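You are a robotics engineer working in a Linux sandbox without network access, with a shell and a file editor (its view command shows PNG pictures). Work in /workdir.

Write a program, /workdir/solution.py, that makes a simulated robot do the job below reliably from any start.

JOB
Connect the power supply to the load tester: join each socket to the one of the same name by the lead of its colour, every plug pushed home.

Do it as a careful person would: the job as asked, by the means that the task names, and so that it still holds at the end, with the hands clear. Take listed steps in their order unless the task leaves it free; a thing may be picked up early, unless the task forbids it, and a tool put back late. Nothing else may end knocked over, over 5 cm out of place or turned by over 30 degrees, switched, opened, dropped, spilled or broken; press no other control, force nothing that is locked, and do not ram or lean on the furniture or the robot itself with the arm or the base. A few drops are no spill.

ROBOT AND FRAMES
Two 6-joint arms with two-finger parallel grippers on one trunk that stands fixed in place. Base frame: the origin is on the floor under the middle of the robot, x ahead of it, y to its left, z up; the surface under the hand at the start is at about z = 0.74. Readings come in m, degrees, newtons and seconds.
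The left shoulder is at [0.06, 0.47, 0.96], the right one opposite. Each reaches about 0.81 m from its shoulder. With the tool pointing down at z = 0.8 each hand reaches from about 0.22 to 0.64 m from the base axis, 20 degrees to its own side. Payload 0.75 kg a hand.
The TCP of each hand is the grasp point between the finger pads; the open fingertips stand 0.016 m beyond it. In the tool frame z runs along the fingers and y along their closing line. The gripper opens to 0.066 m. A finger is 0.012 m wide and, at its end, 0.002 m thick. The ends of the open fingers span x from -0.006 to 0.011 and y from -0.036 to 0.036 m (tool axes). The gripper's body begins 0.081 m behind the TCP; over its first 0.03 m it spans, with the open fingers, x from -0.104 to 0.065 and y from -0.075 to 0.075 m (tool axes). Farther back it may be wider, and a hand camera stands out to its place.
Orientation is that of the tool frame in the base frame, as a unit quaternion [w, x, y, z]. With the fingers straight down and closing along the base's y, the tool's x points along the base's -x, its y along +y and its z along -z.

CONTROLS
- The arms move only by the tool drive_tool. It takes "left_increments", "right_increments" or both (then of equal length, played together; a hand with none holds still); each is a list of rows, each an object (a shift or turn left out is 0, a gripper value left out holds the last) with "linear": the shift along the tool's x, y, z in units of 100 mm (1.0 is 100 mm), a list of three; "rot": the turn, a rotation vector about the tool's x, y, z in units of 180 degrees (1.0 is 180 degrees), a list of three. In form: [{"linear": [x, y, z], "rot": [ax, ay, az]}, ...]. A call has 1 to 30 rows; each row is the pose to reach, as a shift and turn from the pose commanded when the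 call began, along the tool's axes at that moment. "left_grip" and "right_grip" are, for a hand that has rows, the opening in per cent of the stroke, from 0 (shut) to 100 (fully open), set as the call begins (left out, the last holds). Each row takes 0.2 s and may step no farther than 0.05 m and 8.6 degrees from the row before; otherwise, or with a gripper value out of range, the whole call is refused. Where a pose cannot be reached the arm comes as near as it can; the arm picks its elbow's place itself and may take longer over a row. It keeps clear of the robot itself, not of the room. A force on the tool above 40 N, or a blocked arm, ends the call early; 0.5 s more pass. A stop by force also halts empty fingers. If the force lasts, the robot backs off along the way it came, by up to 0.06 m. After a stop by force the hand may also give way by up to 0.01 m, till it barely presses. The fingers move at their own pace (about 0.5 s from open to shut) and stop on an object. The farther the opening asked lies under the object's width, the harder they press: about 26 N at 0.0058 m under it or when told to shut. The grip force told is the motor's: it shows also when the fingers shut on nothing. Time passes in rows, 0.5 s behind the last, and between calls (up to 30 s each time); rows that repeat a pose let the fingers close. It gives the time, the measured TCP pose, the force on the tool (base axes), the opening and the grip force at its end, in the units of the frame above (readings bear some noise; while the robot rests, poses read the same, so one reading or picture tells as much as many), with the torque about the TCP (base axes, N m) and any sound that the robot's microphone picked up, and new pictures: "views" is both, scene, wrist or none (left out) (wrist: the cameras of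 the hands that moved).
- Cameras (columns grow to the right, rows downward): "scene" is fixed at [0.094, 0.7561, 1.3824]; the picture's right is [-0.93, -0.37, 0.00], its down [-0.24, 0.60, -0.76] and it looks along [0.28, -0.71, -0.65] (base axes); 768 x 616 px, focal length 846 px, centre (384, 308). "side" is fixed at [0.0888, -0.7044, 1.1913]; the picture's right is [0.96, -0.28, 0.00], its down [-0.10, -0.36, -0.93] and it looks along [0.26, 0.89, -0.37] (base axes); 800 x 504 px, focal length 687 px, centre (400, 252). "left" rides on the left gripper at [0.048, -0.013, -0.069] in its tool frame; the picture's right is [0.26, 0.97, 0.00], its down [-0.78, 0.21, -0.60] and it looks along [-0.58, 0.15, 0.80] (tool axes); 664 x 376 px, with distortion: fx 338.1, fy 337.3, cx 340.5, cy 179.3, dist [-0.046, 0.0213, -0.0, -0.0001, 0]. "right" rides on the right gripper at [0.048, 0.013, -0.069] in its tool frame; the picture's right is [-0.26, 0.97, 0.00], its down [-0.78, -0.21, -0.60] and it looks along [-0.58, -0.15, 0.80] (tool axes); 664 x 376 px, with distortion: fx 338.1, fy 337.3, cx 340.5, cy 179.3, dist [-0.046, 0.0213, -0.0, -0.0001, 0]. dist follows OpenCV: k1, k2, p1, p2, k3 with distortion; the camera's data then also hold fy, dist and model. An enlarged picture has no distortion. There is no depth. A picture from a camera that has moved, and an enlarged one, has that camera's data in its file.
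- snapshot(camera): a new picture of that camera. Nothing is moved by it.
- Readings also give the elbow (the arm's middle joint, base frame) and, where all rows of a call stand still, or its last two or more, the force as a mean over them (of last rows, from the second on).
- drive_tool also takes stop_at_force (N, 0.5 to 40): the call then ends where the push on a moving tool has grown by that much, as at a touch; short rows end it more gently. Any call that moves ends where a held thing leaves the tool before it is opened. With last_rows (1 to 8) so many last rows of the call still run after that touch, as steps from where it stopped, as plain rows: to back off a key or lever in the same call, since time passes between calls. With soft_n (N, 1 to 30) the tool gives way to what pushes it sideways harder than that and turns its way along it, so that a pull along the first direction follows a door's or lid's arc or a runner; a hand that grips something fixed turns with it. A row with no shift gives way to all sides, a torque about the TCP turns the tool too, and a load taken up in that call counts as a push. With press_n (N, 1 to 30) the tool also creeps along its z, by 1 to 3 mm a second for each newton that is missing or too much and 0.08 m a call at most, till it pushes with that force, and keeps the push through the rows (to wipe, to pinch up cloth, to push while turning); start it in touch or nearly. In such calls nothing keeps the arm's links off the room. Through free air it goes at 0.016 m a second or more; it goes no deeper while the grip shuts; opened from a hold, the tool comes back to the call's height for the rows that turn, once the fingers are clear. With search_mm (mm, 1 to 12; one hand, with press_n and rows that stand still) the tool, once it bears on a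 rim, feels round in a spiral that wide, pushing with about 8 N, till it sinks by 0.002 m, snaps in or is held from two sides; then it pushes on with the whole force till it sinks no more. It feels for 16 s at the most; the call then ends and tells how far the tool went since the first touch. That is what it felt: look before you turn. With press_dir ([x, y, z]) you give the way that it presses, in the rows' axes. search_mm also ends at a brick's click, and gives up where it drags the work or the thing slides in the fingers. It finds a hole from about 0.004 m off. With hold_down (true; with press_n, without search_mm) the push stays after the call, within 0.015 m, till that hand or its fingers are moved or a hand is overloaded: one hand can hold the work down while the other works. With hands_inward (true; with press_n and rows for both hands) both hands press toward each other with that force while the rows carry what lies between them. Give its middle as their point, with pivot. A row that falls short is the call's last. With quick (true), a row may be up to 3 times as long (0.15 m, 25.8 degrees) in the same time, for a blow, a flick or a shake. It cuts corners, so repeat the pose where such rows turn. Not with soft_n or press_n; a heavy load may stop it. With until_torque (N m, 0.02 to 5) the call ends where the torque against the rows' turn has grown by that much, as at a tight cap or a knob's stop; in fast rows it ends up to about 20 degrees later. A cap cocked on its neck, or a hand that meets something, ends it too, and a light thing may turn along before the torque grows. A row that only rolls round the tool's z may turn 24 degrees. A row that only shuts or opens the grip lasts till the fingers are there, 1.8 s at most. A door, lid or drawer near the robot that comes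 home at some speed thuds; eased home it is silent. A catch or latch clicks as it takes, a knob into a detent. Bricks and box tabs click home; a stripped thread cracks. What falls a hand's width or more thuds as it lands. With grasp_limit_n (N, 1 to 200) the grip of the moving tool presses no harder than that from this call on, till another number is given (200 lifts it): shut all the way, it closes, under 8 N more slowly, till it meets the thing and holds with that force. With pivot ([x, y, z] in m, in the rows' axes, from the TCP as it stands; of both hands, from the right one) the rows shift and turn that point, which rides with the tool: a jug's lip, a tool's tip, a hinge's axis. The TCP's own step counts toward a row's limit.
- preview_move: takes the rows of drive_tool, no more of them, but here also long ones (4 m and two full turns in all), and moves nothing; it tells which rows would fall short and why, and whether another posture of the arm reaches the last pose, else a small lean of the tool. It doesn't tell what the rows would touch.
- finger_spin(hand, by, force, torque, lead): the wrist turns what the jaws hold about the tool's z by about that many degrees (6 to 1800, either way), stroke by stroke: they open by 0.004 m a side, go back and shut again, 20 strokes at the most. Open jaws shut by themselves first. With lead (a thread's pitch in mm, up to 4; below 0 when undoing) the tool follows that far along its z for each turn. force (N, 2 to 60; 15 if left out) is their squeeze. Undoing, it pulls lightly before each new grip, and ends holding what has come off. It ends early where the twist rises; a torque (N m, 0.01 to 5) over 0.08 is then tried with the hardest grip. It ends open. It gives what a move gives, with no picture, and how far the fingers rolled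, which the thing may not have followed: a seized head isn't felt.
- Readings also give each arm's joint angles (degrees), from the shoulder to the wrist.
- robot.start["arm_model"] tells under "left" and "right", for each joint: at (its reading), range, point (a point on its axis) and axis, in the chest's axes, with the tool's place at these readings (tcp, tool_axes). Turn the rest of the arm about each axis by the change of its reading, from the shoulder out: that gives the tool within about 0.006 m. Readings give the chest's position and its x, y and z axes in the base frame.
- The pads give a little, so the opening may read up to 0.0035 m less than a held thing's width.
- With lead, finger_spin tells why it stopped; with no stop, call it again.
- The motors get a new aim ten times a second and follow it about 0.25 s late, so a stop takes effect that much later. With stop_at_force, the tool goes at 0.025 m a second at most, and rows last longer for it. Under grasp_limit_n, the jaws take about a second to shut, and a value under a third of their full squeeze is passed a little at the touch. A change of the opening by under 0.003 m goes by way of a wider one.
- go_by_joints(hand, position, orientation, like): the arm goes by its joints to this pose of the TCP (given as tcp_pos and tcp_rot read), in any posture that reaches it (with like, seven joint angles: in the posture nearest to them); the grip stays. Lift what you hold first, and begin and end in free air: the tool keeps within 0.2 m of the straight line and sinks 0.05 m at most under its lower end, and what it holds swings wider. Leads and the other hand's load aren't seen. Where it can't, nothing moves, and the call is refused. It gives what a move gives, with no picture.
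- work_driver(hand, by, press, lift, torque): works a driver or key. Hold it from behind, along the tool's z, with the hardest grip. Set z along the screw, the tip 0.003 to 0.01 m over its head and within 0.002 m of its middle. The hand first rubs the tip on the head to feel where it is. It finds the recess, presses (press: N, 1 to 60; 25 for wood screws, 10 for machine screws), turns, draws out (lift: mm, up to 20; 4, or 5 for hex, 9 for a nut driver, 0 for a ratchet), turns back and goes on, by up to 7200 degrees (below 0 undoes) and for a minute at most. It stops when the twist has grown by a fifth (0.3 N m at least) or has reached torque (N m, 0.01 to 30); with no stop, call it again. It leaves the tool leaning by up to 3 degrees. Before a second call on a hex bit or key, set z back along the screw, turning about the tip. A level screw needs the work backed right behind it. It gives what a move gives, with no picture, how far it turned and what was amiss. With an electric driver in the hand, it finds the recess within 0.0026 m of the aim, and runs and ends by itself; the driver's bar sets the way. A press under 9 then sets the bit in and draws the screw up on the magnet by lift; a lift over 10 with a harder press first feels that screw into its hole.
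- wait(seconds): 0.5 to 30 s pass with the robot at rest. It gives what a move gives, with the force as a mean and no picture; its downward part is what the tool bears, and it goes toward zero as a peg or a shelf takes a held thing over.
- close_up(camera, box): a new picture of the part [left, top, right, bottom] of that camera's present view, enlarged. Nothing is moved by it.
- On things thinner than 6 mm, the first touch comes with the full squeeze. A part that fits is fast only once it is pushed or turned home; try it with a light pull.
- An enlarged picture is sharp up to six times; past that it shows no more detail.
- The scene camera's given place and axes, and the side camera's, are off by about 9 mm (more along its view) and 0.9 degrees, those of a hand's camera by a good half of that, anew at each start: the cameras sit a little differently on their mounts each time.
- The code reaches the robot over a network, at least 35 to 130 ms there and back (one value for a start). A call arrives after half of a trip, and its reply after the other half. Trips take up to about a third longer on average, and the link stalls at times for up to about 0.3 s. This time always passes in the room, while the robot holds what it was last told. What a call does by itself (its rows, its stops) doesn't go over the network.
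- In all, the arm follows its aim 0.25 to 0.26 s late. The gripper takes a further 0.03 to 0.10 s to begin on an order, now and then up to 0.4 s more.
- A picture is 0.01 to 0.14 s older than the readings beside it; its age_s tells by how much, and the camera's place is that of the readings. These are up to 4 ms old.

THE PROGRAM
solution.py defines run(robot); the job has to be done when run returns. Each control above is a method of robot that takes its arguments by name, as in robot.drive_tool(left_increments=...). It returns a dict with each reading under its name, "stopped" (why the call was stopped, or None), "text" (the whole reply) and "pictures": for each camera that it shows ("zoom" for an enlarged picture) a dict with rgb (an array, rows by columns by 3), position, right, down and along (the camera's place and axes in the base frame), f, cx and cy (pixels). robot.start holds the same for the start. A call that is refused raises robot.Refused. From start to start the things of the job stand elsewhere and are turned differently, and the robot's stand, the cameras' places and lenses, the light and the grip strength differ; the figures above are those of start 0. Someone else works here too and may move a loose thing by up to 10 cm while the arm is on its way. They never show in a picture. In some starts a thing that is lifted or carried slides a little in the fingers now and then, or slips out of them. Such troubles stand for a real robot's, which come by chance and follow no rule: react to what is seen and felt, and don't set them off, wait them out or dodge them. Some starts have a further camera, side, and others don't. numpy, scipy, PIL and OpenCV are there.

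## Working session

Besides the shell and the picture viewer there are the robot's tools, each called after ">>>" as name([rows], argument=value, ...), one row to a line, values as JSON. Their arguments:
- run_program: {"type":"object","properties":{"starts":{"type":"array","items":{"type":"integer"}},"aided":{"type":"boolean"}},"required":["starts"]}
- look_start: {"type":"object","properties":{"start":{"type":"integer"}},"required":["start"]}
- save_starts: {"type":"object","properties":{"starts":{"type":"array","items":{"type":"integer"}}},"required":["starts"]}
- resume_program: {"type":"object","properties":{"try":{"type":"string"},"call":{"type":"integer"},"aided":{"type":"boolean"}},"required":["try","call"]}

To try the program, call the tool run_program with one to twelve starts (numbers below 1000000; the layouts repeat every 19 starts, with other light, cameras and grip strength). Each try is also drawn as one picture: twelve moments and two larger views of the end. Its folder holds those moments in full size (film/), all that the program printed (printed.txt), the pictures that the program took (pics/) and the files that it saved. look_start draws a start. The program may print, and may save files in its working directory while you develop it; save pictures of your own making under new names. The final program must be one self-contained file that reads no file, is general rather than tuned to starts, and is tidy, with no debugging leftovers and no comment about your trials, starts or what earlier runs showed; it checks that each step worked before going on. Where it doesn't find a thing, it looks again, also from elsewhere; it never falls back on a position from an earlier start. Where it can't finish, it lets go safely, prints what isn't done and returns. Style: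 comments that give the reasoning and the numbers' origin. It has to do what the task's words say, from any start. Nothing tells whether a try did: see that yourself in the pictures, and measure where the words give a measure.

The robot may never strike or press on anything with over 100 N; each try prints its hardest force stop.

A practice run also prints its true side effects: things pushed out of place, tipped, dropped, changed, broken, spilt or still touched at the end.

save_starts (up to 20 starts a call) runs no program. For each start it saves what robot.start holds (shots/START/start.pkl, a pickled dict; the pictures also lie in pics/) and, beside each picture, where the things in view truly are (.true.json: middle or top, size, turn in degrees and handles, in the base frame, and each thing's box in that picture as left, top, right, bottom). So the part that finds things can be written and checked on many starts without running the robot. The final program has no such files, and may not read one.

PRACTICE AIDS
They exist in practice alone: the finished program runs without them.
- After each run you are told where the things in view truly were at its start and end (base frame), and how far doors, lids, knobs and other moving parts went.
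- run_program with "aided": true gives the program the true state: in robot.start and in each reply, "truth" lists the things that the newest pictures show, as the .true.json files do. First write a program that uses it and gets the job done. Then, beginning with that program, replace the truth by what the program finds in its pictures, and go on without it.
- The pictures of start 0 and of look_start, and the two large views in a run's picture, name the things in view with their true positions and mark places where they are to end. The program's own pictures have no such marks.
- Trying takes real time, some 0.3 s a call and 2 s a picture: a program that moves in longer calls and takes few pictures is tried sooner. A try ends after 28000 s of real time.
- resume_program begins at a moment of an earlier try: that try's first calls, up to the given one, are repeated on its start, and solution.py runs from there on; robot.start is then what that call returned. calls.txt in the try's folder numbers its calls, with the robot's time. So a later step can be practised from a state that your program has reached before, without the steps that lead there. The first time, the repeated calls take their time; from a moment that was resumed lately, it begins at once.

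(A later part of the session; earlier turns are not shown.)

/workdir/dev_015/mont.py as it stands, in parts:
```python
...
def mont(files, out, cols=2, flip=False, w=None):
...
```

```bash
cd /workdir; cat dev/p8.py dev/rec.py dev/ed.py dev/rp.py dev/f.sh dev/pic.py
```

```text
# ---------------------------------------------------------------- the job

CARRY = 0.06  # the height for moving a lead over the others: its middle sags by up to 4 cm
SLACK = 8 * MM  # by which a carried lead's plugs are kept closer than its length
SEATED = 3.5 * MM  # a plug that is home measures up to 2 mm out, one before its latch 5 mm


class Job:
    """Looks, plans and does one step at a time. A setback only leads to the next look."""

    def __init__(self, robot):
        self.rig = Rig(robot)
        self.arms, self.bench = self.rig.arms, Bench(self.rig.arms)
        self.eyes = Eyes(self.rig, self.bench)
        self.hands = Hands(self.rig, self.bench, self.eyes)
        self.planner = None
        self.lead, self.others, self.loops = None, (), ()  # the lead in hand, all the rest, and those plugged in
        self.doubted = set()                 # the plug whose pushing was cut short
        self.proud = {}                      # how far the plugs stand out that may not be home
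        self.pushes = collections.Counter()  # how often each of them has been pushed again

    def step(self):
        """Do the next thing. Tells whether the job is done."""
        bench = self.bench
        if not self.planner:
            self.eyes.calibrate()
            self.planner = Planner(self.arms, bench)
        self.loops = tuple(self.planner.loops[colour] for colour in COLOURS if not bench.open_ends(colour))
        if self.doubted:
            self.verify(self.doubted)
            return False
        if len(self.loops) == len(COLOURS):
            return self.verify(set(bench.plugged))
        pile = self.eyes.survey()
        note_survey(self, pile)  # dev
        begun = [lead for lead in pile if len(bench.open_ends(lead.colour)) == 1]
        step = (begun[0], None) if begun else self.planner.next_step(pile, self.loops)
        if not step:
            raise Setback('a lead is nowhere to be seen')
        self.lead, spot = step
        self.others = tuple(lead for lead in pile if lead is not self.lead) + self.loops
        note_plan(self, begun, spot)  # dev
        if begun:
            self.complete(*bench.open_ends(self.lead.colour))
        elif spot:
            self.shift(spot)
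        else:
            self.connect()
        return False

    def take(self, options):
        """Take the lead by these (cost, Hold) and lift it. From under a loop it has first to
        come away from the panels, where the plugs leave only 2 cm beneath them."""
        holds = [hold for _, hold in options]
        print('TAKE', *[(h.arm.hand, round(float(c), 2), 'plug' if h.station.on_plug else 'cable', h.station.plug[:3, 3] / MM, Rotation.from_matrix(h.hand[:3, :3] @ tool_axes(0).T).as_euler('ZXY', True)) for c, h in options], file=LOG)  # dev
        if max(cost for cost, _ in options) >= HOPELESS:
            raise Setback(f'there is no way to take hold of the {self.lead.colour} lead')
        # Noted as misses beforehand, since any step from here on may fail.
        self.planner.misses += [(hold.colour, hold.T[:3, 3]) for hold in holds]
        self.hands.take(holds)
        plugs = self.hands.plugs()
        self.hands.carry(lifted(plugs, 0.025, SLACK * 0.7), pace=8)
        limit = self.bench.wall - 0.08 if self.crossed() else np.inf
        self.hands.carry([shifted(T, (min(limit - T[0, 3], 0), 0, 0)) for T in lifted(plugs, CARRY, SLACK)], pace=12)
        del self.planner.misses[-len(holds):]

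    def crossed(self):
        """The loops that the lead runs under."""
        return [loop for loop in self.loops if len(self.lead.crossings(loop)) and len(self.bench.open_ends(self.lead.colour)) == 2]

    def shift(self, spot):
        """Lay the lead in another lane; with one hand, if the other can't get at its end."""
        options = [self.planner.loose_hold(self.lead, end, arm, self.others, spot) for end, arm in enumerate(self.arms)]
        self.planner.shifts[self.lead.colour] += 1
        self.take([option for option in options if option[0] < 3.0] or [cheapest(options)])
        self.hands.carry(lifted(spot.plugs, CARRY, SLACK))
        self.hands.lay_down(spot)

    def present(self, landing=None):
        """Bring the held plugs, high over the loops, before their sockets; or one over its landing."""
        colour, over, there = self.lead.colour, [], []
        for end, arm in enumerate(self.arms):
            laid = landing and self.planner.plugger(colour, end) is not arm
            T = landing.plugs[end] if laid else self.bench.home(colour, end, 0.035)
            over.append(shifted(T, (TABLE + OVER - T[2, 3]) * UP))
            there.append(shifted(T, CARRY * UP) if laid else self.bench.home(colour, end, 0.022))
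        up = [shifted(T, (TABLE + OVER - T[2, 3]) * UP) for T in lifted(self.hands.plugs(), 0, SLACK / 2)]
        self.hands.carry(up, over)
        self.hands.carry(there, pace=15)

    def connect(self):
        """Take both ends and plug them in, one after the other. Where the tester's socket is too
        far for the right arm, that lays its end down within the left arm's reach."""
        planner, lead, landing, options = self.planner, self.lead, None, []
        for end, arm in enumerate(self.arms):
            if planner.plugger(lead.colour, end) is arm:
                options.append(planner.firm_hold(lead, end, self.others))
            else:
                landing = planner.landing(lead.colour, end, self.others)[1]
                options.append(planner.loose_hold(lead, end, arm, self.others, landing))
        self.take(options)
        if self.crossed():
            apex = min(loop.cable[:, 0].min() for loop in self.crossed())
            middle = np.mean([T[1, 3] for T in self.hands.plugs()])
            self.hands.carry(straight(apex - 0.025, middle, LYING + CARRY, SLACK))
        self.present(landing)
        for hold in self.hands.holds:
            if planner.plugger(lead.colour, hold.end) is hold.arm:
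                self.plug_in(hold)
        if landing:
            self.hands.lay_down(landing)

    def complete(self, end):
        """Plug in the second end of a lead, or first lay it where that can be done."""
        planner, lead = self.planner, self.lead
        firm = planner.firm_hold(lead, end, self.others)
        cost, landing = planner.landing(lead.colour, end, self.others)
        loose = cheapest(planner.loose_hold(lead, end, arm, self.others, landing) for arm in self.arms)
        if firm[0] < 1 + cost + loose[0]:
            self.take([firm])
            self.present()
            self.plug_in(firm[1])
        else:
            self.take([loose])
            self.hands.carry(lifted(landing.plugs, CARRY, 0))
            self.hands.lay_down(landing)

    def plug_in(self, hold):
        self.doubted = {(hold.colour, hold.end)}
        self.hands.plug_in(hold)
        self.doubted = set()

    def verify(self, plugs):
        """Look at these plugs' sockets, and tell whether there was nothing to mend. A plug that sits
        there but hasn't snapped or stands out is pushed again. One that did snap but doesn't show
        may only be hidden: it counts as out once it is seen on the table."""
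        bench, gaps = self.bench, self.eyes.inspect(plugs)
        print('GAPS', {f'{plug[0][0]}{plug[1]}': round(float(gap / MM), 1) for plug, gap in sorted(gaps.items())}, file=LOG)  # dev
        unseen = plugs & bench.plugged - set(gaps)
        views = self.eyes.overview(0) if unseen else []
        out = {plug for plug in unseen if any(self.eyes.plugs_in(view, plug[0]) for view in views)}
        self.proud = {plug: gap for plug, gap in gaps.items() if gap > SEATED or plug not in bench.plugged}
        bench.plugged, self.doubted = bench.plugged - out | set(gaps), set()
        again = [plug for plug in self.proud if self.pushes[plug] < 2]
        for plug in again:
            self.reseat(*plug)
        return not (out or again)

    def reseat(self, colour, end):
        """Take a plug where it stands out of its socket, if the fingers fit there, and push it home."""
        bench, plug = self.bench, (colour, end)
        self.pushes[plug] += 1
        plugs = [bench.home(colour, k) @ pose((-self.proud[plug] * (k == end), 0, 0)) for k in (0, 1)]
        others = [loop for loop in self.planner.loops.values() if loop.colour != colour and (loop.colour, end) in bench.plugged]
        cost, hold = self.planner.firm_hold(Lead(colour, plugs), end, others)
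        print('RESEAT', plug, round(self.proud[plug] / MM, 1), cost, file=LOG)  # dev
        if cost < 2.5:
            # Plugs that are home are masked in the pictures, and this one has to show.
            bench.plugged.remove(plug)
            try:
                self.hands.take([hold])
            finally:
                bench.plugged.add(plug)
            self.hands.push_home(hold)

    def refuge(self):
        """The nearest good place to lay down the lead in hand."""
        planner, colour = self.planner, self.lead.colour
        ends = self.bench.open_ends(colour)
        spots = planner.spots(colour) + [self.lead] if len(ends) == 2 else [lead for _, lead in planner.landings(colour, *ends)]
        return min(spots, key=lambda spot: planner.uneven(spot, self.others) + sum(
            cramp(hold.arm, self.bench, hold.carrying(spot.plugs[hold.end]), hold.opening)
            + 8 * norm(hold.plug[:3, 3] - spot.plugs[hold.end][:3, 3]) for hold in self.hands.holds))

    def unload(self):
        """Put down what the hands still hold."""
        hands = self.hands
        for hold in hands.holds:
            # A plug that has slid may still hang in the fingers by its boot or cable.
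            hold.station = copy.copy(hold.station)
            hold.station.width = hold.arm.opening
        loose = [hold for hold in hands.holds if hold.arm.opening < 1.5 * MM or hold.plug[2, 3] < LYING + 8 * MM
                 or (hold.colour, hold.end) in self.bench.plugged]
        if loose:
            hands.let_go(loose)
        if not hands.holds:
            return
        spot, plugs = self.refuge(), hands.plugs()
        if any(norm((hold.plug - spot.plugs[hold.end])[:2, 3]) > 0.02 for hold in hands.holds):
            # Straight back first, in case a nose is in its socket.
            back = [T @ pose((-0.02 * (T[0, 0] > 0.8), 0, 0)) for T in plugs]
            hands.carry(back, pace=4, touching=True)
            hands.carry([shifted(T, max(LYING + CARRY - T[2, 3], 0) * UP) for T in back], lifted(spot.plugs, CARRY, SLACK))
        hands.lay_down(spot)

    def recover(self):
        """Get the hands free. The robot may report a slip a move late, hence the repeats."""
        for _ in range(3):
            try:
                return self.unload()
            except Setback as setback:
                print(f'While letting go: {setback}.')
        for hold in self.hands.holds:
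            with contextlib.suppress(Setback):
                self.rig.drive({hold.arm: shifted(hold.arm.tool, (LYING + 0.01 - hold.plug[2, 3]) * UP)}, 8, touching=True)
            with contextlib.suppress(Setback):
                self.hands.let_go([hold])


def run(robot):
    job = Job(robot)
    if 'RESUME' in globals(): job = restore(RESUME, robot)  # dev
    # Five leads, a few laid aside and a few handed over take a dozen steps; the rest is for setbacks.
    for count in range(STEPS):
        try:
            checkpoint(job)  # dev
            if job.step():
                break
        except Setback as setback:
            print('SETBACK', setback, file=LOG); note_setback(job)  # dev
            print(f'Setback: {setback}.')
            job.recover()
    with contextlib.suppress(Setback):
        job.rig.travel({arm: job.bench.aside(arm) if job.planner else arm.raised(arm.tool) for arm in job.arms})
    missing = [f'{colour} at the {box}' for colour in COLOURS for end, box in enumerate(BOXES)
               if (colour, end) not in job.bench.plugged - set(job.proud)]
    print('Not pushed home: ' + ', '.join(missing) if missing else 'All ten plugs are home.')
    note_end(job)  # dev


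import io, pickle, traceback, time, os
LOG = io.StringIO()
SHOWN = collections.deque(maxlen=None if 'REPLAY' in globals() else 2)
U = np.r_[[MM] * 3, [DEG] * 3]
np.set_printoptions(precision=1, suppress=True, linewidth=220)
STORY, SEEN = [], []


class Recorder:
    def __init__(self, robot):
        self.robot, self.start, self.Refused = robot, robot.start, robot.Refused
        self.calls = [('start', {}, self.slim(robot.start))]
        self.waited, self.t0 = 0.0, time.time()
        self.truth = None

    def slim(self, reply):
        out = dict(reply)
        out['pictures'] = {k: {a: b for a, b in p.items() if a != 'rgb'} for k, p in (reply.get('pictures') or {}).items()}
        return out

    def __getattr__(self, name):
        def call(**kw):
            t = time.time()
            try:
                reply = getattr(self.robot, name)(**kw)
            except self.Refused as e:
                self.calls.append((name, pickle.loads(pickle.dumps(kw)), str(e)))
                print(f'#{len(self.calls) - 1} {name} REFUSED {e}'[:300], file=LOG)
                raise
            t = time.time() - t
            self.waited += t
            self.calls.append((name, pickle.loads(pickle.dumps(kw)), self.slim(reply)))
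            extra = [f'{k}: {v}'[:200] for k, v in reply.items() if isinstance(v, str) and k != 'text' and not k.startswith('stopped in')]
            print(f"#{len(self.calls) - 1} t={reply.get('time_s')} {name[:5]}", *([list(reply['pictures'])] if reply.get('pictures') else []), *extra, file=LOG)
            return reply
        return call


class _Saver(pickle.Pickler):
    def persistent_id(self, obj):
        if isinstance(obj, type) and globals().get(obj.__name__) is obj and obj.__module__ == __name__:
            return obj.__name__
        if isinstance(obj, Recorder):
            return '*robot'


def checkpoint(job, tag=''):
    if 'REPLAY' not in globals():
        job.eyes.chart = None
        with open(f'cp_{len(job.rig.robot.calls) - 1:03d}{tag}.pkl', 'wb') as f:
            _Saver(f).dump(job)
        open('log.txt', 'w').write(LOG.getvalue())


def restore(path, robot):
    class Loader(pickle.Unpickler):
        def persistent_load(self, name):
            return robot if name == '*robot' else globals()[name]
    return Loader(open(path, 'rb')).load()


def note_survey(job, pile):
    job.pile = pile
    for lead in pile:
        print('LEAD', lead.colour, lead.found, *(np.r_[T[:3, 3] / MM, Rotation.from_matrix(T[:3, :3]).as_euler('ZYX', True)] for T in lead.plugs), file=LOG)


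def note_plan(job, begun, spot):
    n, ch = len(job.rig.robot.calls) - 1, job.eyes.chart
    word = job.lead.colour[0] + ('+' if begun else '>' if spot else '')
    STORY.append(f'{word}@{n}')
    cost, plan = (0, ()) if begun else job.planner.last
    print('PLAN', word, round(float(cost), 2), [s[0].colour[0] + ('>' if s[1] else '') for s in plan if s], spot and spot.plugs[0][:2, 3] / MM, file=LOG)
    if 'REPLAY' in globals():
        return
    im = cv2.resize(np.uint8(ch.rgb)[::-1, ::-1, ::-1], None, fx=1.3, fy=1.3); h, w = im.shape[:2]
    px = lambda p: np.int32(np.c_[w - ((p[:, 1] - ch.corner[1]) / ch.CELL + 0.5) * 1.3, h - ((p[:, 0] - ch.corner[0]) / ch.CELL + 0.5) * 1.3] * 8)
    for l in job.pile:
        cv2.polylines(im, [px(l.cable)], False, (255, 255, 255), 1, cv2.LINE_AA, 3)
        for T, f in zip(l.plugs, l.found):
            cv2.polylines(im, [px(place(T, np.array([(-13, -1, 0), (22, -1, 0), (22, 1, 0), (-13, 1, 0)]) * MM * (1, WIDTH[l.colour] / 2, 1)))], True, (255, 255, 0) if f else (255, 0, 255), 1, cv2.LINE_AA, 3)
    if spot: cv2.polylines(im, [px(spot.cable)], False, (255, 0, 255), 1, cv2.LINE_AA, 3)
    cv2.putText(im, f'#{n} {word}', (5, 18), 0, 0.6, (0, 255, 255), 2)
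    cv2.imwrite(f'chart_{n:03d}.jpg', im)


def note_setback(job):
    STORY.append(f'!{len(job.rig.robot.calls) - 1}')


def note_end(job):
    print(' '.join(STORY), 't', job.rig.reply['time_s'])


STEPS = 20
_run = run


def run(robot):
    rec = Recorder(robot)
    try:
        _run(rec)
    except Exception:
        print(' '.join(STORY), traceback.format_exc()[-1200:])
    finally:
        print(f'real {time.time() - rec.t0:.0f}s, in calls {rec.waited:.0f}s, calls {len(rec.calls)}', file=LOG)
        if 'REPLAY' not in globals():
            pickle.dump(rec.calls, open('calls.pkl', 'wb'))
            open('log.txt', 'w').write(LOG.getvalue())
def sub(f, a, b, n=1):
    s = open(f).read(); assert s.count(a) >= 1, (f, a); assert n != 1 or s.count(a) == 1, (f, a, s.count(a))
    open(f, 'w').write(s.replace(a, b))
def span(f, first, last, new):
    """replace from `first` up to (not including) `last` (None: the end)"""
    s = open(f).read(); assert s.count(first) == 1, (f, first, s.count(first)); i = s.index(first)
    j = len(s) if last is None else s.index(last, i + len(first))
    open(f, 'w').write(s[:i] + new + s[j:])
"""rp(run, cp) steps the present code from a checkpoint against the recorded replies."""
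import sys, glob; sys.path.insert(0, '/workdir/dev')
from replay import Replay, Over
from mont import mont
REPLAY = True
for _f in sorted(glob.glob('/workdir/dev/p[0-9]*.py')) + ['/workdir/dev/rec.py']:
    exec(compile(open(_f).read(), _f, 'exec'))
exec('def overlay' + open('/workdir/dev/lib.py').read().split('def overlay')[1].split('\nU =')[0])
def load(run, k, upto=None):
    R = Replay('/workdir/runs/' + run, upto); R.k = k
    rec = Recorder(R); rec.calls = [None] * (k + 1)
    return restore(f'/workdir/runs/{run}/cp_{k:03d}.pkl', rec), R
def rp(run, k, upto=None, steps=1, hook=None):
    job, R = load(run, k, upto)
    if hook: hook(job)
    try:
        for _ in range(steps): job.step()
    except Over: pass
    except Setback as e: print('SETBACK', e, file=LOG)
    return job, R
if __name__ == '__main__' and len(sys.argv) > 2:
    rp(sys.argv[1], int(sys.argv[2]), int(sys.argv[3]) if len(sys.argv) > 3 else None)
    print(LOG.getvalue())
f () 
{ 
    awk -v a=$2 -v b=$3 '/^#/{k=substr($1,2)+0} k>=a&&k<=b' runs/$1/log.txt | grep -vE "^(  plug|LEAD|#[0-9]+ t=[0-9.None]+ (drive|snaps|go_by)( \[[^]]*\])?( taken: )?$)" | sed 's/array//g; s/  */ /g' | cut -c1-200
}
"""pic.py run cols call:cam ...  -> montage of the pictures of these calls"""
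import sys; sys.path.insert(0,'/workdir/dev')
from replay import *; from mont import mont
R=Replay('/workdir/runs/'+sys.argv[1]); ims=[]
for a in sys.argv[3:]:
    k,c=a.split(':'); f=R.files[int(k),{'l':'left','r':'right'}[c]]
    im=cv2.imread(f)[::-1,::-1].copy(); cv2.putText(im,a,(5,18),0,0.6,(255,0,255),2); ims.append(im)
mont(ims,'/workdir/v/m.jpg',int(sys.argv[2]))
```

```bash
cd /workdir; ls runs | tail -20; ls runs/016_start1 | head -60; cat runs/016_start1/printed.txt | tail -30; cat runs/016_start4/printed.txt | tail -30; cat dev/t26.py; cat dev/replay.py
```

```text
013_start4
013_start7
013_start8
013_start9
014_start1
014_start10
014_start12
014_start2
014_start6
014_start9
015_start1
015_start10
015_start9
016_start0
016_start1
016_start10
016_start3
016_start4
016_start7
017_start4
calls.pkl
calls.txt
chart_017.jpg
chart_034.jpg
chart_049.jpg
chart_078.jpg
chart_116.jpg
chart_152.jpg
chart_182.jpg
chart_202.jpg
chart_221.jpg
chart_239.jpg
chart_258.jpg
chart_275.jpg
chart_296.jpg
chart_317.jpg
chart_337.jpg
chart_357.jpg
chart_378.jpg
chart_397.jpg
chart_417.jpg
chart_436.jpg
cp_000.pkl
cp_030.pkl
cp_043.pkl
cp_072.pkl
cp_112.pkl
cp_148.pkl
cp_178.pkl
cp_198.pkl
cp_217.pkl
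cp_235.pkl
cp_252.pkl
cp_267.pkl
cp_290.pkl
cp_311.pkl
cp_331.pkl
cp_351.pkl
cp_372.pkl
cp_391.pkl
cp_411.pkl
cp_430.pkl
film
film.png
log.txt
pics
printed.txt
solution.py
Setback: stopped in row 3 (left hand): the held thing left the tool; the commanded pose is now the measured one.
Setback: right hand out of reach, approached as far as the arm can.
While letting go: stopped in row 11 (right hand): the force on the tool passed its limit at 40 N (the readings are from after the stop); the commanded pose is now the measured one.
While letting go: stopped in row 1 (right hand): the force on the tool passed its limit at 45 N (the readings are from after the stop); the commanded pose is now the measured one.
Setback: stopped in row 5 (left hand): the held thing left the tool; the commanded pose is now the measured one.
Setback: the left hand has no proper hold on the orange lead.
Not pushed home: orange at the tester, yellow at the supply, yellow at the tester, green at the supply, green at the tester
y>@17 g>@34 !41 g>@49 !59 r@78 b@116 o@152 o+@182 o+@202 o+@221 o+@239 o+@258 !265 o+@275 o+@296 o+@317 o+@337 o+@357 o+@378 o+@397 o+@417 o+@436 !442 t 1137.0
Setback: right hand out of reach, approached as far as the arm can.
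Setback: right hand out of reach, approached as far as the arm can.
Setback: right hand out of reach, approached as far as the arm can.
Setback: right hand out of reach, approached as far as the arm can.
Setback: right hand out of reach, approached as far as the arm can.
Setback: right hand out of reach, approached as far as the arm can.
Setback: right hand out of reach, approached as far as the arm can.
Setback: right hand out of reach, approached as far as the arm can.
Setback: right hand out of reach, approached as far as the arm can.
Setback: right hand out of reach, approached as far as the arm can.
Setback: right hand out of reach, approached as far as the arm can.
Setback: right hand out of reach, approached as far as the arm can.
Setback: right hand out of reach, approached as far as the arm can.
Setback: right hand out of reach, approached as far as the arm can.
Setback: right hand out of reach, approached as far as the arm can.
Setback: right hand out of reach, approached as far as the arm can.
Setback: right hand out of reach, approached as far as the arm can.
Setback: right hand out of reach, approached as far as the arm can.
Setback: right hand out of reach, approached as far as the arm can.
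Setback: right hand out of reach, approached as far as the arm can.
Not pushed home: orange at the supply, orange at the tester, blue at the supply, blue at the tester, red at the supply, red at the tester, yellow at the supply, yellow at the tester, green at the supply, green at the tester
y>@16 !31 !32 !33 !34 !35 !36 !37 !38 !39 !40 !41 !42 !43 !44 !45 !46 !47 !48 !49 !50 t 114.3
import sys; A=sys.argv[1:]; sys.argv=['x']; exec(open('/workdir/dev/rp.py').read())
res=[]
for run in A:
    k=max(int(f[-7:-4]) for f in glob.glob(f'runs/{run}/cp_*.pkl')); SEEN.clear()
    job,R=load(run,k)
    try: job.eyes.inspect(set(job.bench.plugged))
    except Over: pass
    T={}
    for c in R.calls[k:]:
        for t in c[2].get('truth') or []:
            if 'plug' in t['name']:
                col=t['name'].split()[0]; e=min((0,1),key=lambda e:abs(job.bench.home(col,e)[1,3]-t['centre'][1])); T[col,e]=t
    for p in sorted(T):
        S=[s for s in SEEN if s[0]==p and s[2]>0.45 and s[1]>20 and s[3]>0.75]
        w=[s[1] for s in S]
        if S:
            v=np.average([(-s[4][0,3]/MM,s[4][1,3]/MM,heading(s[4])/DEG) for s in S],0,w); res.append((7-T[p]['centre'][0]*1000%50,T[p]['yaw']+90,*v))
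        print(f"{p[0][0]}{p[1]} {7-T[p]['centre'][0]*1000%50:.0f}/{T[p]['yaw']+90:.0f}:",*(f'{-s[4][0,3]/MM:.1f}/{heading(s[4])/DEG:.0f}' for s in S),end=' | ')
    print()
res=np.array(res); res=res[np.abs(res[:,1])<20]; print('gap err',(res[:,2]-res[:,0]).mean(),(res[:,2]-res[:,0]).std(),'yaw err',(res[:,4]-res[:,1]).std())
"""replay(run dir[, source]) runs a program against a try's recorded replies and returns its globals."""
import pickle, os, sys, json, cv2, numpy as np
class Over(BaseException): pass
class Replay:
    class Refused(Exception): pass
    def __init__(self, d, upto=None):
        self.d, self.calls, self.k, self.upto = d, pickle.load(open(d + '/calls.pkl', 'rb')), 0, upto
        import glob
        self.files = {}
        for cam in ('left', 'right', 'scene', 'side', 'zoom'):
            fs = sorted(glob.glob(f'{d}/pics/*_{cam}.png'), key=lambda f: int(os.path.basename(f).split('_')[0]))
            ks = [k for k, c in enumerate(self.calls) if isinstance(c[2], dict) and cam in c[2]['pictures']]
            self.files.update({(k, cam): f for k, f in zip(ks[::-1], fs[::-1])})
        self.start = self.full(0)
    def full(self, k):
        r = dict(self.calls[k][2]); r['pictures'] = {n: dict(p) for n, p in r['pictures'].items()}
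        for n, p in r['pictures'].items():
            im = cv2.imread(self.files[k, n]) if (k, n) in self.files else None
            p['rgb'] = im[..., ::-1].copy() if im is not None else np.zeros((376, 664, 3), np.uint8)
        return r
    def __getattr__(self, name):
        def call(**kw):
            self.k += 1
            if self.k >= len(self.calls) or (self.upto and self.k > self.upto): raise Over
            if self.calls[self.k][0] != name: print('DIVERGED at', self.k, name, self.calls[self.k][0]); raise Over
            if isinstance(self.calls[self.k][2], str): raise self.Refused(self.calls[self.k][2])
            return self.full(self.k)
        return call
def replay(d, src=None, upto=None, hook=None):
    G = {'__name__': 'sol', 'REPLAY': True}
    exec(compile(open(src or d + '/solution.py').read(), 'sol', 'exec'), G)
    if hook: hook(G)
    R = Replay(d, upto)
    try: G['run'](R)
    except Over: pass
    return G
```

View /workdir/runs/016_start1/film.png

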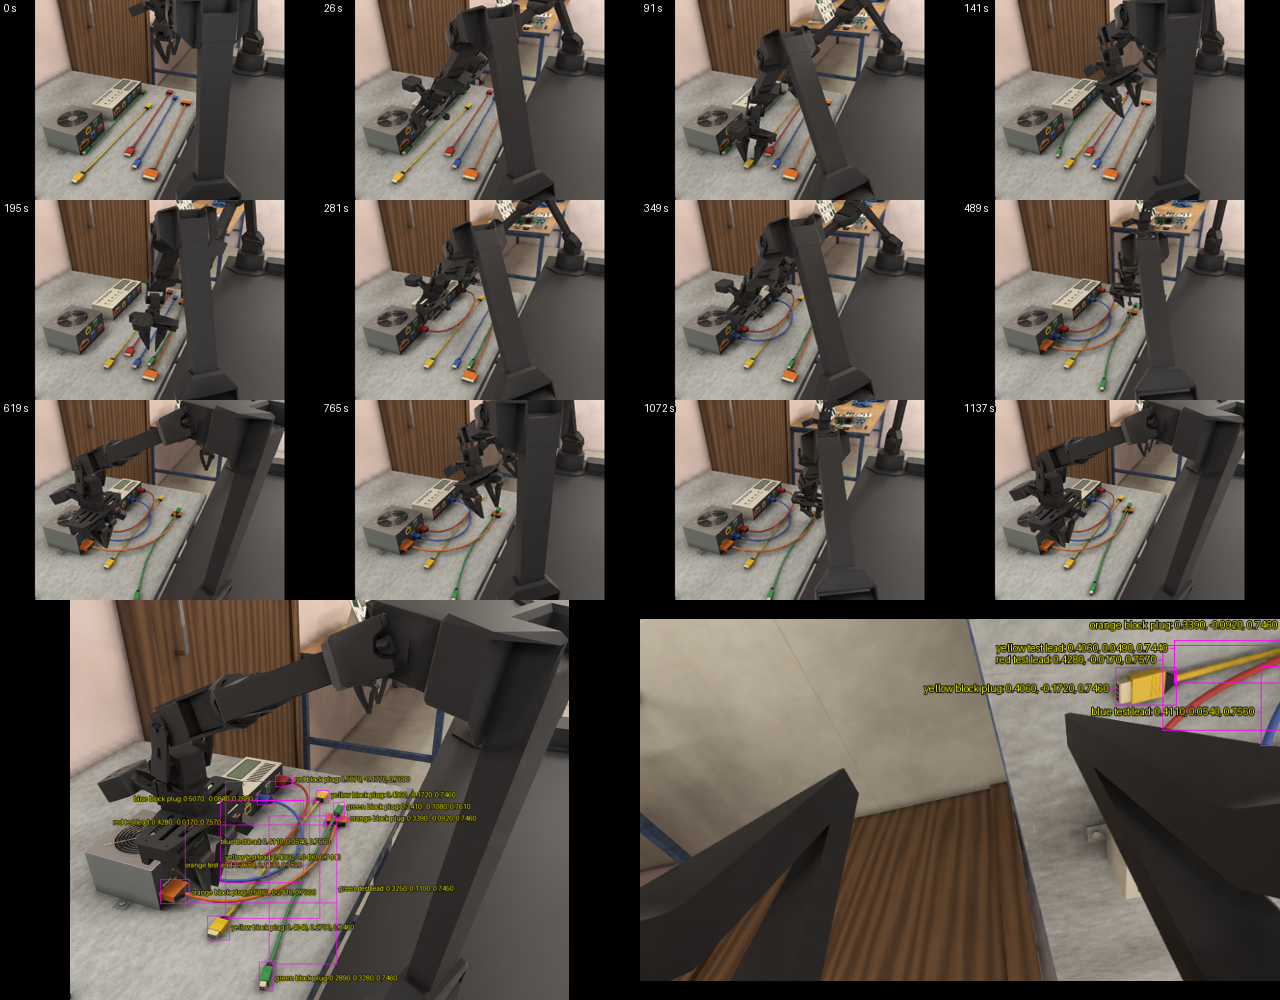

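```bash
cd /workdir; source dev/f.sh; f 016_start4 16 33; cat dev/e20.py; cat runs/017_start4/printed.txt | head -60
```

```text
PLAN y> 5.38 ['y>', 'r', 'b>', 'g>', 'b', 'g', 'o', 'y'] [295. 212.8]
TAKE ('left', 0.0, 'plug', ([2., 0., 2.]), ([ -0., 0., -24.])) ('right', 0.73, 'cable', ([36. , 0. , 6.5]), ([-0., 24., -6.]))
refit left 2 [-0.2 1.6 1. 0.6 1.6 -0.5]
refit cable right 20 7.0512877 [ 0. -0.2 0. 0. 0. -7.3]
refit left 2 [ 0.1 0.1 -0.3 -0.4 -0.3 -0.3]
refit cable right 20 6.705079 [0. 1. 0. 0. 0. 7.4]
down left [-0.4 -0.7 0.1 0. -0.1 -0.2] [422. 332.1 746.7] [-1. 0.4 1.1]
down right [ 2.7 1.4 -4.4 -0.4 0.3 0.2] [509.9 -55.4 744.4] [-6.6 -4.8 6.1]
shut left 20.3 [-0.2 0.7 0. 0. 0.1 0.2]
shut right 5.1 [ 3.3 -0.2 -2.1 -0.2 -0.5 -0.2]
#31 t=96.5 drive right hand out of reach, approached as far as the arm can: row 1 (row 1: the arm would meet the robot's body; short by 0.02 m and 2.0 degrees)
SETBACK right hand out of reach, approached as far as the arm can
#32 t=97.5 drive right hand out of reach, approached as far as the arm can: row 1 (row 1: the arm would meet the robot's body; short by 0.026 m and 0.0 degrees)
SETBACK right hand out of reach, approached as far as the arm can
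#33 t=98.4 drive right hand out of reach, approached as far as the arm can: row 1 (row 1: the arm would meet the robot's body; short by 0.026 m and 0.0 degrees)
SETBACK right hand out of reach, approached as far as the arm can


def run(robot):
    rig = Rig(robot); rng = np.random.default_rng(1); out = []
    for arm in rig.arms: rig.sync(arm)
    rig.drive({arm: pose((0.33, s * 0.22, 0.88), tool_axes(0)) for arm, s in zip(rig.arms, (1, -1))}, openings=dict.fromkeys(rig.arms, 0.03))
    while len(out) < 500:
        k = rng.integers(2); arm, s = rig.arms[k], 1 - 2 * k
        y = rng.uniform(0.1, 0.38) if k == 0 else rng.uniform(-0.26, -0.03)
        z = 0.74 + rng.choice([0, 0, 0.02, 0.045, 0.07])
        lean, roll, rev, yaw = rng.uniform(-14, 36), rng.uniform(-35, 35), rng.random() < 0.35, s * 90 + rng.uniform(-25, 25)
        if rng.random() < 0.12: yaw = s * rng.uniform(0, 70)
        R = turned(yaw * DEG) @ turned(rev * np.pi, 0, roll * DEG) @ tool_axes(lean * DEG)
        T = lambda x: pose((x, y, z)) @ pose(-R @ TIP, R)
        X = place(T(0), hand_points(0.03)); low = X[:, 2] < DECK_Z + 0.012
        guess = DECK_X - X[low, 0].min()
        xs = guess + 0.048 - 0.003 * np.arange(30)
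        if min(arm.margin(T(xs[0])), arm.margin(T(xs[18]))) < 0: continue
        rows = [{'linear': (st[:3] * 10).tolist(), 'rot': (st[3:] / np.pi).tolist()} for st in (step_to(arm.command, T(x)) for x in xs)]
        try: r = robot.preview_move(**{arm.hand + '_increments': rows})
        except robot.Refused as e: r = {'text': 'REFUSED ' + str(e)}
        out.append((k, T(0), xs, (y, z, yaw, lean, roll, rev), r['text']))
    pickle.dump(out, open('probe.pkl', 'wb'))
```

```bash
cd /workdir; cat dev/mont.py; cat dev/t25.py; python3 - <<'E'
import sys; sys.path.insert(0,'dev')
from mont import mont
import cv2,glob
fs=sorted(glob.glob('runs/016_start1/chart_*.jpg'))[:9]
mont([cv2.imread(f) for f in fs],'v/m.jpg',3)
E
grep -E "^(LEAD|PLAN|TAKE)" runs/016_start1/log.txt | sed 's/array//g; s/  */ /g' | head -52 | cut -c1-170
```

```text
import sys, cv2, numpy as np, glob
def mont(files, out, cols=2, flip=False, w=None):
    ims=[]
    for f in files:
        im=cv2.imread(f) if isinstance(f,str) else f
        if flip: im=np.ascontiguousarray(im[::-1,::-1])
        if w: im=cv2.resize(im,(w,int(im.shape[0]*w/im.shape[1])),interpolation=cv2.INTER_AREA)
        if isinstance(f,str): cv2.putText(im,f.split('/')[-1][:-4],(5,15),0,0.5,(255,0,255),1)
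        ims.append(im)
    H=max(i.shape[0] for i in ims); W=max(i.shape[1] for i in ims)
    rows=(len(ims)+cols-1)//cols
    M=np.zeros((rows*H,cols*W,3),np.uint8)
    for k,i in enumerate(ims): M[k//cols*H:k//cols*H+i.shape[0],k%cols*W:k%cols*W+i.shape[1]]=i
    cv2.imwrite(out,M)
if __name__=='__main__':
    d=sys.argv[1]; cols=int(sys.argv[2]); flip='f' in sys.argv[3]
    w=''.join(c for c in sys.argv[3] if c.isdigit())
    fs=[]
    for a in sys.argv[4:]: fs+=sorted(glob.glob(f'{d}/pics/{a}*.png'))
    mont(fs,'v/m.jpg',cols,flip,int(w) if w else None)
import sys; A=sys.argv[1:]; sys.argv=['x']; exec(open('/workdir/dev/rp.py').read())
for a in A:
    run,k=a.split(':'); job,R=load(run,int(k)); pile=job.eyes.survey(); ch=job.eyes.chart
    print(a,'pile',[l.colour for l in pile])
    for p,q in itertools.permutations(pile,2):
        if len(p.crossings(q)): d=q.tree.query(p.cable[:,:2])[0]; print('  ',p.colour,q.colour,round(float(ch.hidden(p,q)),2),'min d',round(d.min()/MM,1),(d<4*MM).sum(), (d<9*MM).sum())
LEAD orange [True, True] [271.3 261.4 746.8 92.8 0.3 0. ] [ 295.5 -181. 746.7 -87.9 -0.9 -0.4]
LEAD blue [True, True] [331.2 237.7 746.1 90.5 0.6 -1.8] [ 356.1 -205.2 745.8 -86.2 -0.2 1.7]
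LEAD red [True, True] [378.6 196.9 747.6 92.5 0.6 -0.6] [ 398.9 -246.4 746.7 -87.2 -0.7 0.4]
LEAD yellow [True, True] [468.6 354.5 747.3 88.8 -2. -0.2] [440.7 -88. 747.2 -91. 1.8 0.2]
LEAD green [True, True] [518.9 243. 748. 87.9 1. 0.2] [ 515.6 -200.2 746.5 -93.8 -2.4 -0.2]
PLAN y> 4.73 ['y>', 'g>', 'r', 'b', 'g', 'o', 'y'] [415. 269.8]
TAKE ('left', 0.0, 'plug', ([2., 0., 2.]), ([ -0., 0., -24.])) ('right', 0.08, 'plug', ([2., 0., 2.]), ([ -0., 0., -12.]))
LEAD orange [True, True] [271.3 261.2 746.9 92.8 0. -0.1] [ 295.1 -181.2 746.6 -88. -0.8 -0.2]
LEAD blue [True, True] [331.6 237.7 746.1 89.7 0.6 -1.4] [ 355.9 -205.1 746. -87. 0.1 0.8]
LEAD red [True, True] [378.9 196.7 747.4 93.2 0.3 -0.6] [ 398.3 -246.4 746.8 -85.3 -0.8 0.1]
LEAD yellow [True, True] [413. 270. 747.4 91. 0.5 -0.1] [ 415.2 -173.9 747.1 -92. -1.7 0.1]
LEAD green [True, True] [519. 243.2 748. 87.7 1.2 0.2] [ 515.7 -200.2 746.5 -94. -2.4 -0.2]
PLAN g> 3.48 ['g>', 'r', 'b', 'g', 'o', 'y'] [295. 209.8]
TAKE ('left', 1.14, 'cable', ([136. , 0. , 6.5]), ([180., 35., -6.])) ('right', 0.69, 'cable', ([56. , 0. , 6.5]), ([-0., 24., -6.]))
LEAD orange [True, True] [271.1 261.4 746.8 92.6 0.3 0.1] [ 295.1 -181.2 746.7 -88.2 -0.9 -0.2]
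LEAD blue [True, True] [330.9 238. 746.7 91.5 1.2 -1.5] [ 355.8 -205. 746. -86.5 -0.2 0.9]
LEAD red [True, True] [378.8 196.8 747.7 92.3 0.4 -0.6] [ 398.2 -246.3 746.9 -85.3 -0.7 0.3]
LEAD yellow [True, True] [412.8 270.1 747.4 90.3 0.2 -0. ] [ 415. -173.7 747.2 -92.1 -1.6 0.2]
LEAD green [True, True] [474.1 238.9 747.7 107.6 2.9 0.3] [ 512.3 -195.8 747. -98.3 -2. -0.3]
PLAN g> 3.0 ['g>', 'r', 'b', 'g', 'o', 'y'] [295. 209.8]
TAKE ('left', 0.11, 'plug', ([2., 0., 2.]), ([ -0., -6., -12.])) ('right', 0.73, 'cable', ([36. , 0. , 6.5]), ([-0., 24., -6.]))
LEAD orange [True, True] [270.4 270.2 746.9 91.4 0.2 0.1] [ 298.6 -171.5 746.7 -88.2 -1. -0.2]
LEAD blue [True, True] [331.3 238.3 746.7 95.5 -1.1 -0.6] [ 355.8 -204.9 745.9 -86.1 -0.1 1.3]
LEAD red [True, True] [378.7 196.6 747.4 93.3 0.4 -0.5] [ 398.1 -246.1 746.9 -85.1 -0.4 0.2]
LEAD yellow [True, True] [413. 270. 747.4 91.3 0.5 -0. ] [ 415. -173.6 747.2 -92.2 -1.7 0.2]
LEAD green [True, True] [288.4 224.9 747.5 91.2 -2.5 -15.5] [ 330.6 -219.2 747.2 -85. -0.7 -0.4]
PLAN r 1.45 ['r', 'b', 'o', 'y', 'g'] None
TAKE ('left', 0.0, 'plug', ([2., 0., 2.]), ([ -0., 0., -24.])) ('right', 0.0, 'plug', ([2., 0., 2.]), ([ -0., 0., -24.]))
LEAD blue [True, True] [331.3 237.8 746.5 90.3 0.9 -1.8] [ 355.8 -204.9 746. -86.3 -0.1 0.7]
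LEAD yellow [True, True] [413. 269.8 747.4 91.1 0.2 -0. ] [ 415.1 -173.7 747.2 -92.2 -1.5 0.1]
LEAD green [True, True] [287.4 224. 746.4 91. 9.3 -3.9] [ 328.1 -219.8 746.6 -84.5 -1.7 1.8]
LEAD orange [True, True] [270.3 270.2 747.1 91.4 -0.2 -0.1] [ 299.4 -171.5 746.7 -88.6 -0.8 -0.2]
PLAN b 0.97 ['b', 'o', 'y', 'g'] None
TAKE ('left', 0.0, 'plug', ([2., 0., 2.]), ([ -0., 0., -24.])) ('right', 0.0, 'plug', ([2., 0., 2.]), ([ -0., 0., -24.]))
LEAD orange [True, True] [270.3 270.2 746.8 91.3 0.1 0.3] [ 299.2 -171.5 746.6 -88.9 -0.9 -0.2]
LEAD yellow [True, True] [412.8 269.7 747.3 90.5 0.2 -0. ] [ 415.1 -173.7 747.3 -92. -1.6 0.1]
LEAD green [True, True] [288.8 224.8 746.2 92. -2.7 -14.7] [ 331.1 -219.4 747.2 -84.9 -1. -0.3]
PLAN o 1.14 ['o', 'y', 'g'] None
TAKE ('left', 0.0, 'plug', ([2., 0., 2.]), ([ -0., 0., -24.])) ('right', 0.22, 'cable', ([36. , 0. , 6.5]), ([ -0., 0., -22.]))
LEAD yellow [True, True] [412.8 269.9 747.4 90.6 0.1 -0.1] [ 414.7 -173.4 747.4 -92.2 -1.8 0.1]
LEAD green [True, True] [274.1 287.6 746.3 113.5 0.4 -1.3] [ 379. -141.7 747.7 -87.5 -1. 0.1]
LEAD orange [True, True] [517.9 241.9 766. -0.2 0. 0. ] [370.9 -93.3 748.8 -76.9 -2.6 -1.4]
PLAN o+ 0.0 [] None
TAKE ('left', 0.4, 'plug', ([ 2. , 0. , -1.6]), ([ -0., 0., -24.]))
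LEAD yellow [True, True] [412.8 270.1 747.4 90.8 0.4 -0. ] [ 415. -173.6 747.4 -92. -1.5 0. ]
LEAD green [True, True] [276.4 306.5 747.3 107.8 0. 0.6] [ 330.3 -132.9 747. -95.3 -1.1 0.7]
LEAD orange [True, True] [517.9 241.9 766. -0.2 0. 0. ] [325.7 -85.3 746.7 -84.6 0.7 0.1]
PLAN o+ 0.0 [] None
TAKE ('left', 0.4, 'plug', ([ 2. , 0. , -1.6]), ([ -0., 0., -24.]))
LEAD yellow [True, True] [412.7 269.9 747.4 90.8 0.4 -0.1] [ 414.9 -173.5 747.4 -92. -1.6 0.1]
LEAD green [True, True] [279.4 330.9 746.6 103.6 -0.6 0.8] [ 283. -109.5 754.4 -102.6 -5.4 8.1]
LEAD orange [True, True] [517.9 241.9 766. -0.2 0. 0. ] [281.6 -69.7 746.8 -93.5 2. -0.7]
```

View /workdir/v/m.jpg

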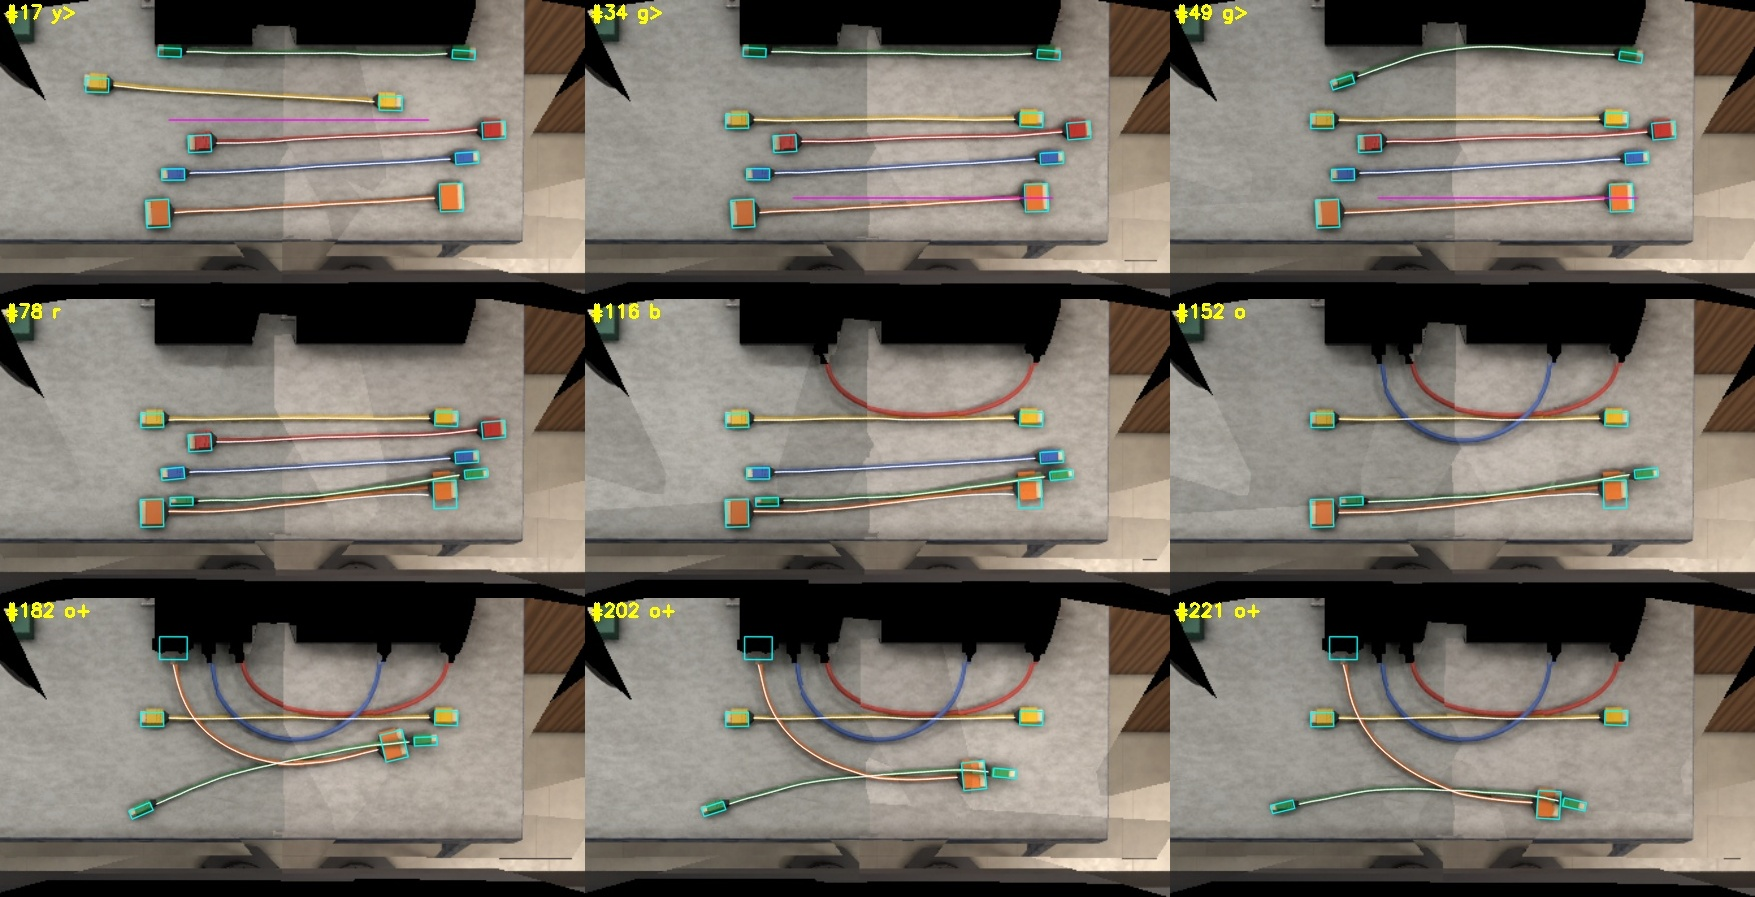

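```bash
cd /workdir; rm -rf dev_016; cp -r dev dev_016; grep -ho "heard: .*" runs/01[3-6]*/log.txt | sed 's/[0-9.]*//g' | sort | uniq -c | sort -rn | head; grep -h "stopped" runs/01[3-6]*/log.txt | grep "^#" | sed 's/.*stopped: //; s/[0-9.]*//g' | cut -c1-150 | sort | uniq -c | sort -rn | head -20; grep -h "out of reach" runs/01[3-6]*/log.txt | grep "^#" | sed 's/.*drive //; s/[0-9.]*//g' | cut -c1-170 | sort | uniq -c | sort -rn | head
```

```text
     61 heard: snap
      5 heard: snap stops so far: , the hardest at  N
      2 heard: pop
      1 heard: thud
      3 stopped in row  (left hand): the held thing left the tool; the commanded pose is now the measured one
      2 stopped in row  (right hand): the force on the tool passed its limit at  N (the readings are from after the stop); the commanded pose is now the measu
      1 stopped in row  (right hand): the held thing left the tool; the commanded pose is now the measured one
      1 stopped in row  (right hand): the arm was blocked; the commanded pose is now the measured one heard: snap
      1 stopped in row  (left hand): the held thing left the tool; the commanded pose is now the measured one stops so far: , the hardest at  N
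      1 stopped in row  (left hand): the held thing left the tool; the commanded pose is now the measured one stopped in row  (left hand): the held thing left
      1 stopped in row  (left hand): the held thing left the tool; the commanded pose is now the measured one heard: thud
      1 stopped in row  (left hand): the arm was blocked (hand on the other arm); the commanded pose is now the measured one
     22 right hand out of reach, approached as far as the arm can: row  (row : the arm would meet the robot's body; short by  m and  degrees)
      5 right hand out of reach, approached as far as the arm can: row  (row : joint  at its end ( is at the shoulder); short by  m and  degrees)
      1 # t= drive_tool [s] ['left'] left hand out of reach, approached as far as the arm can: row  (row : the arm can't take that pose from this posture; short by  m and  degree
```

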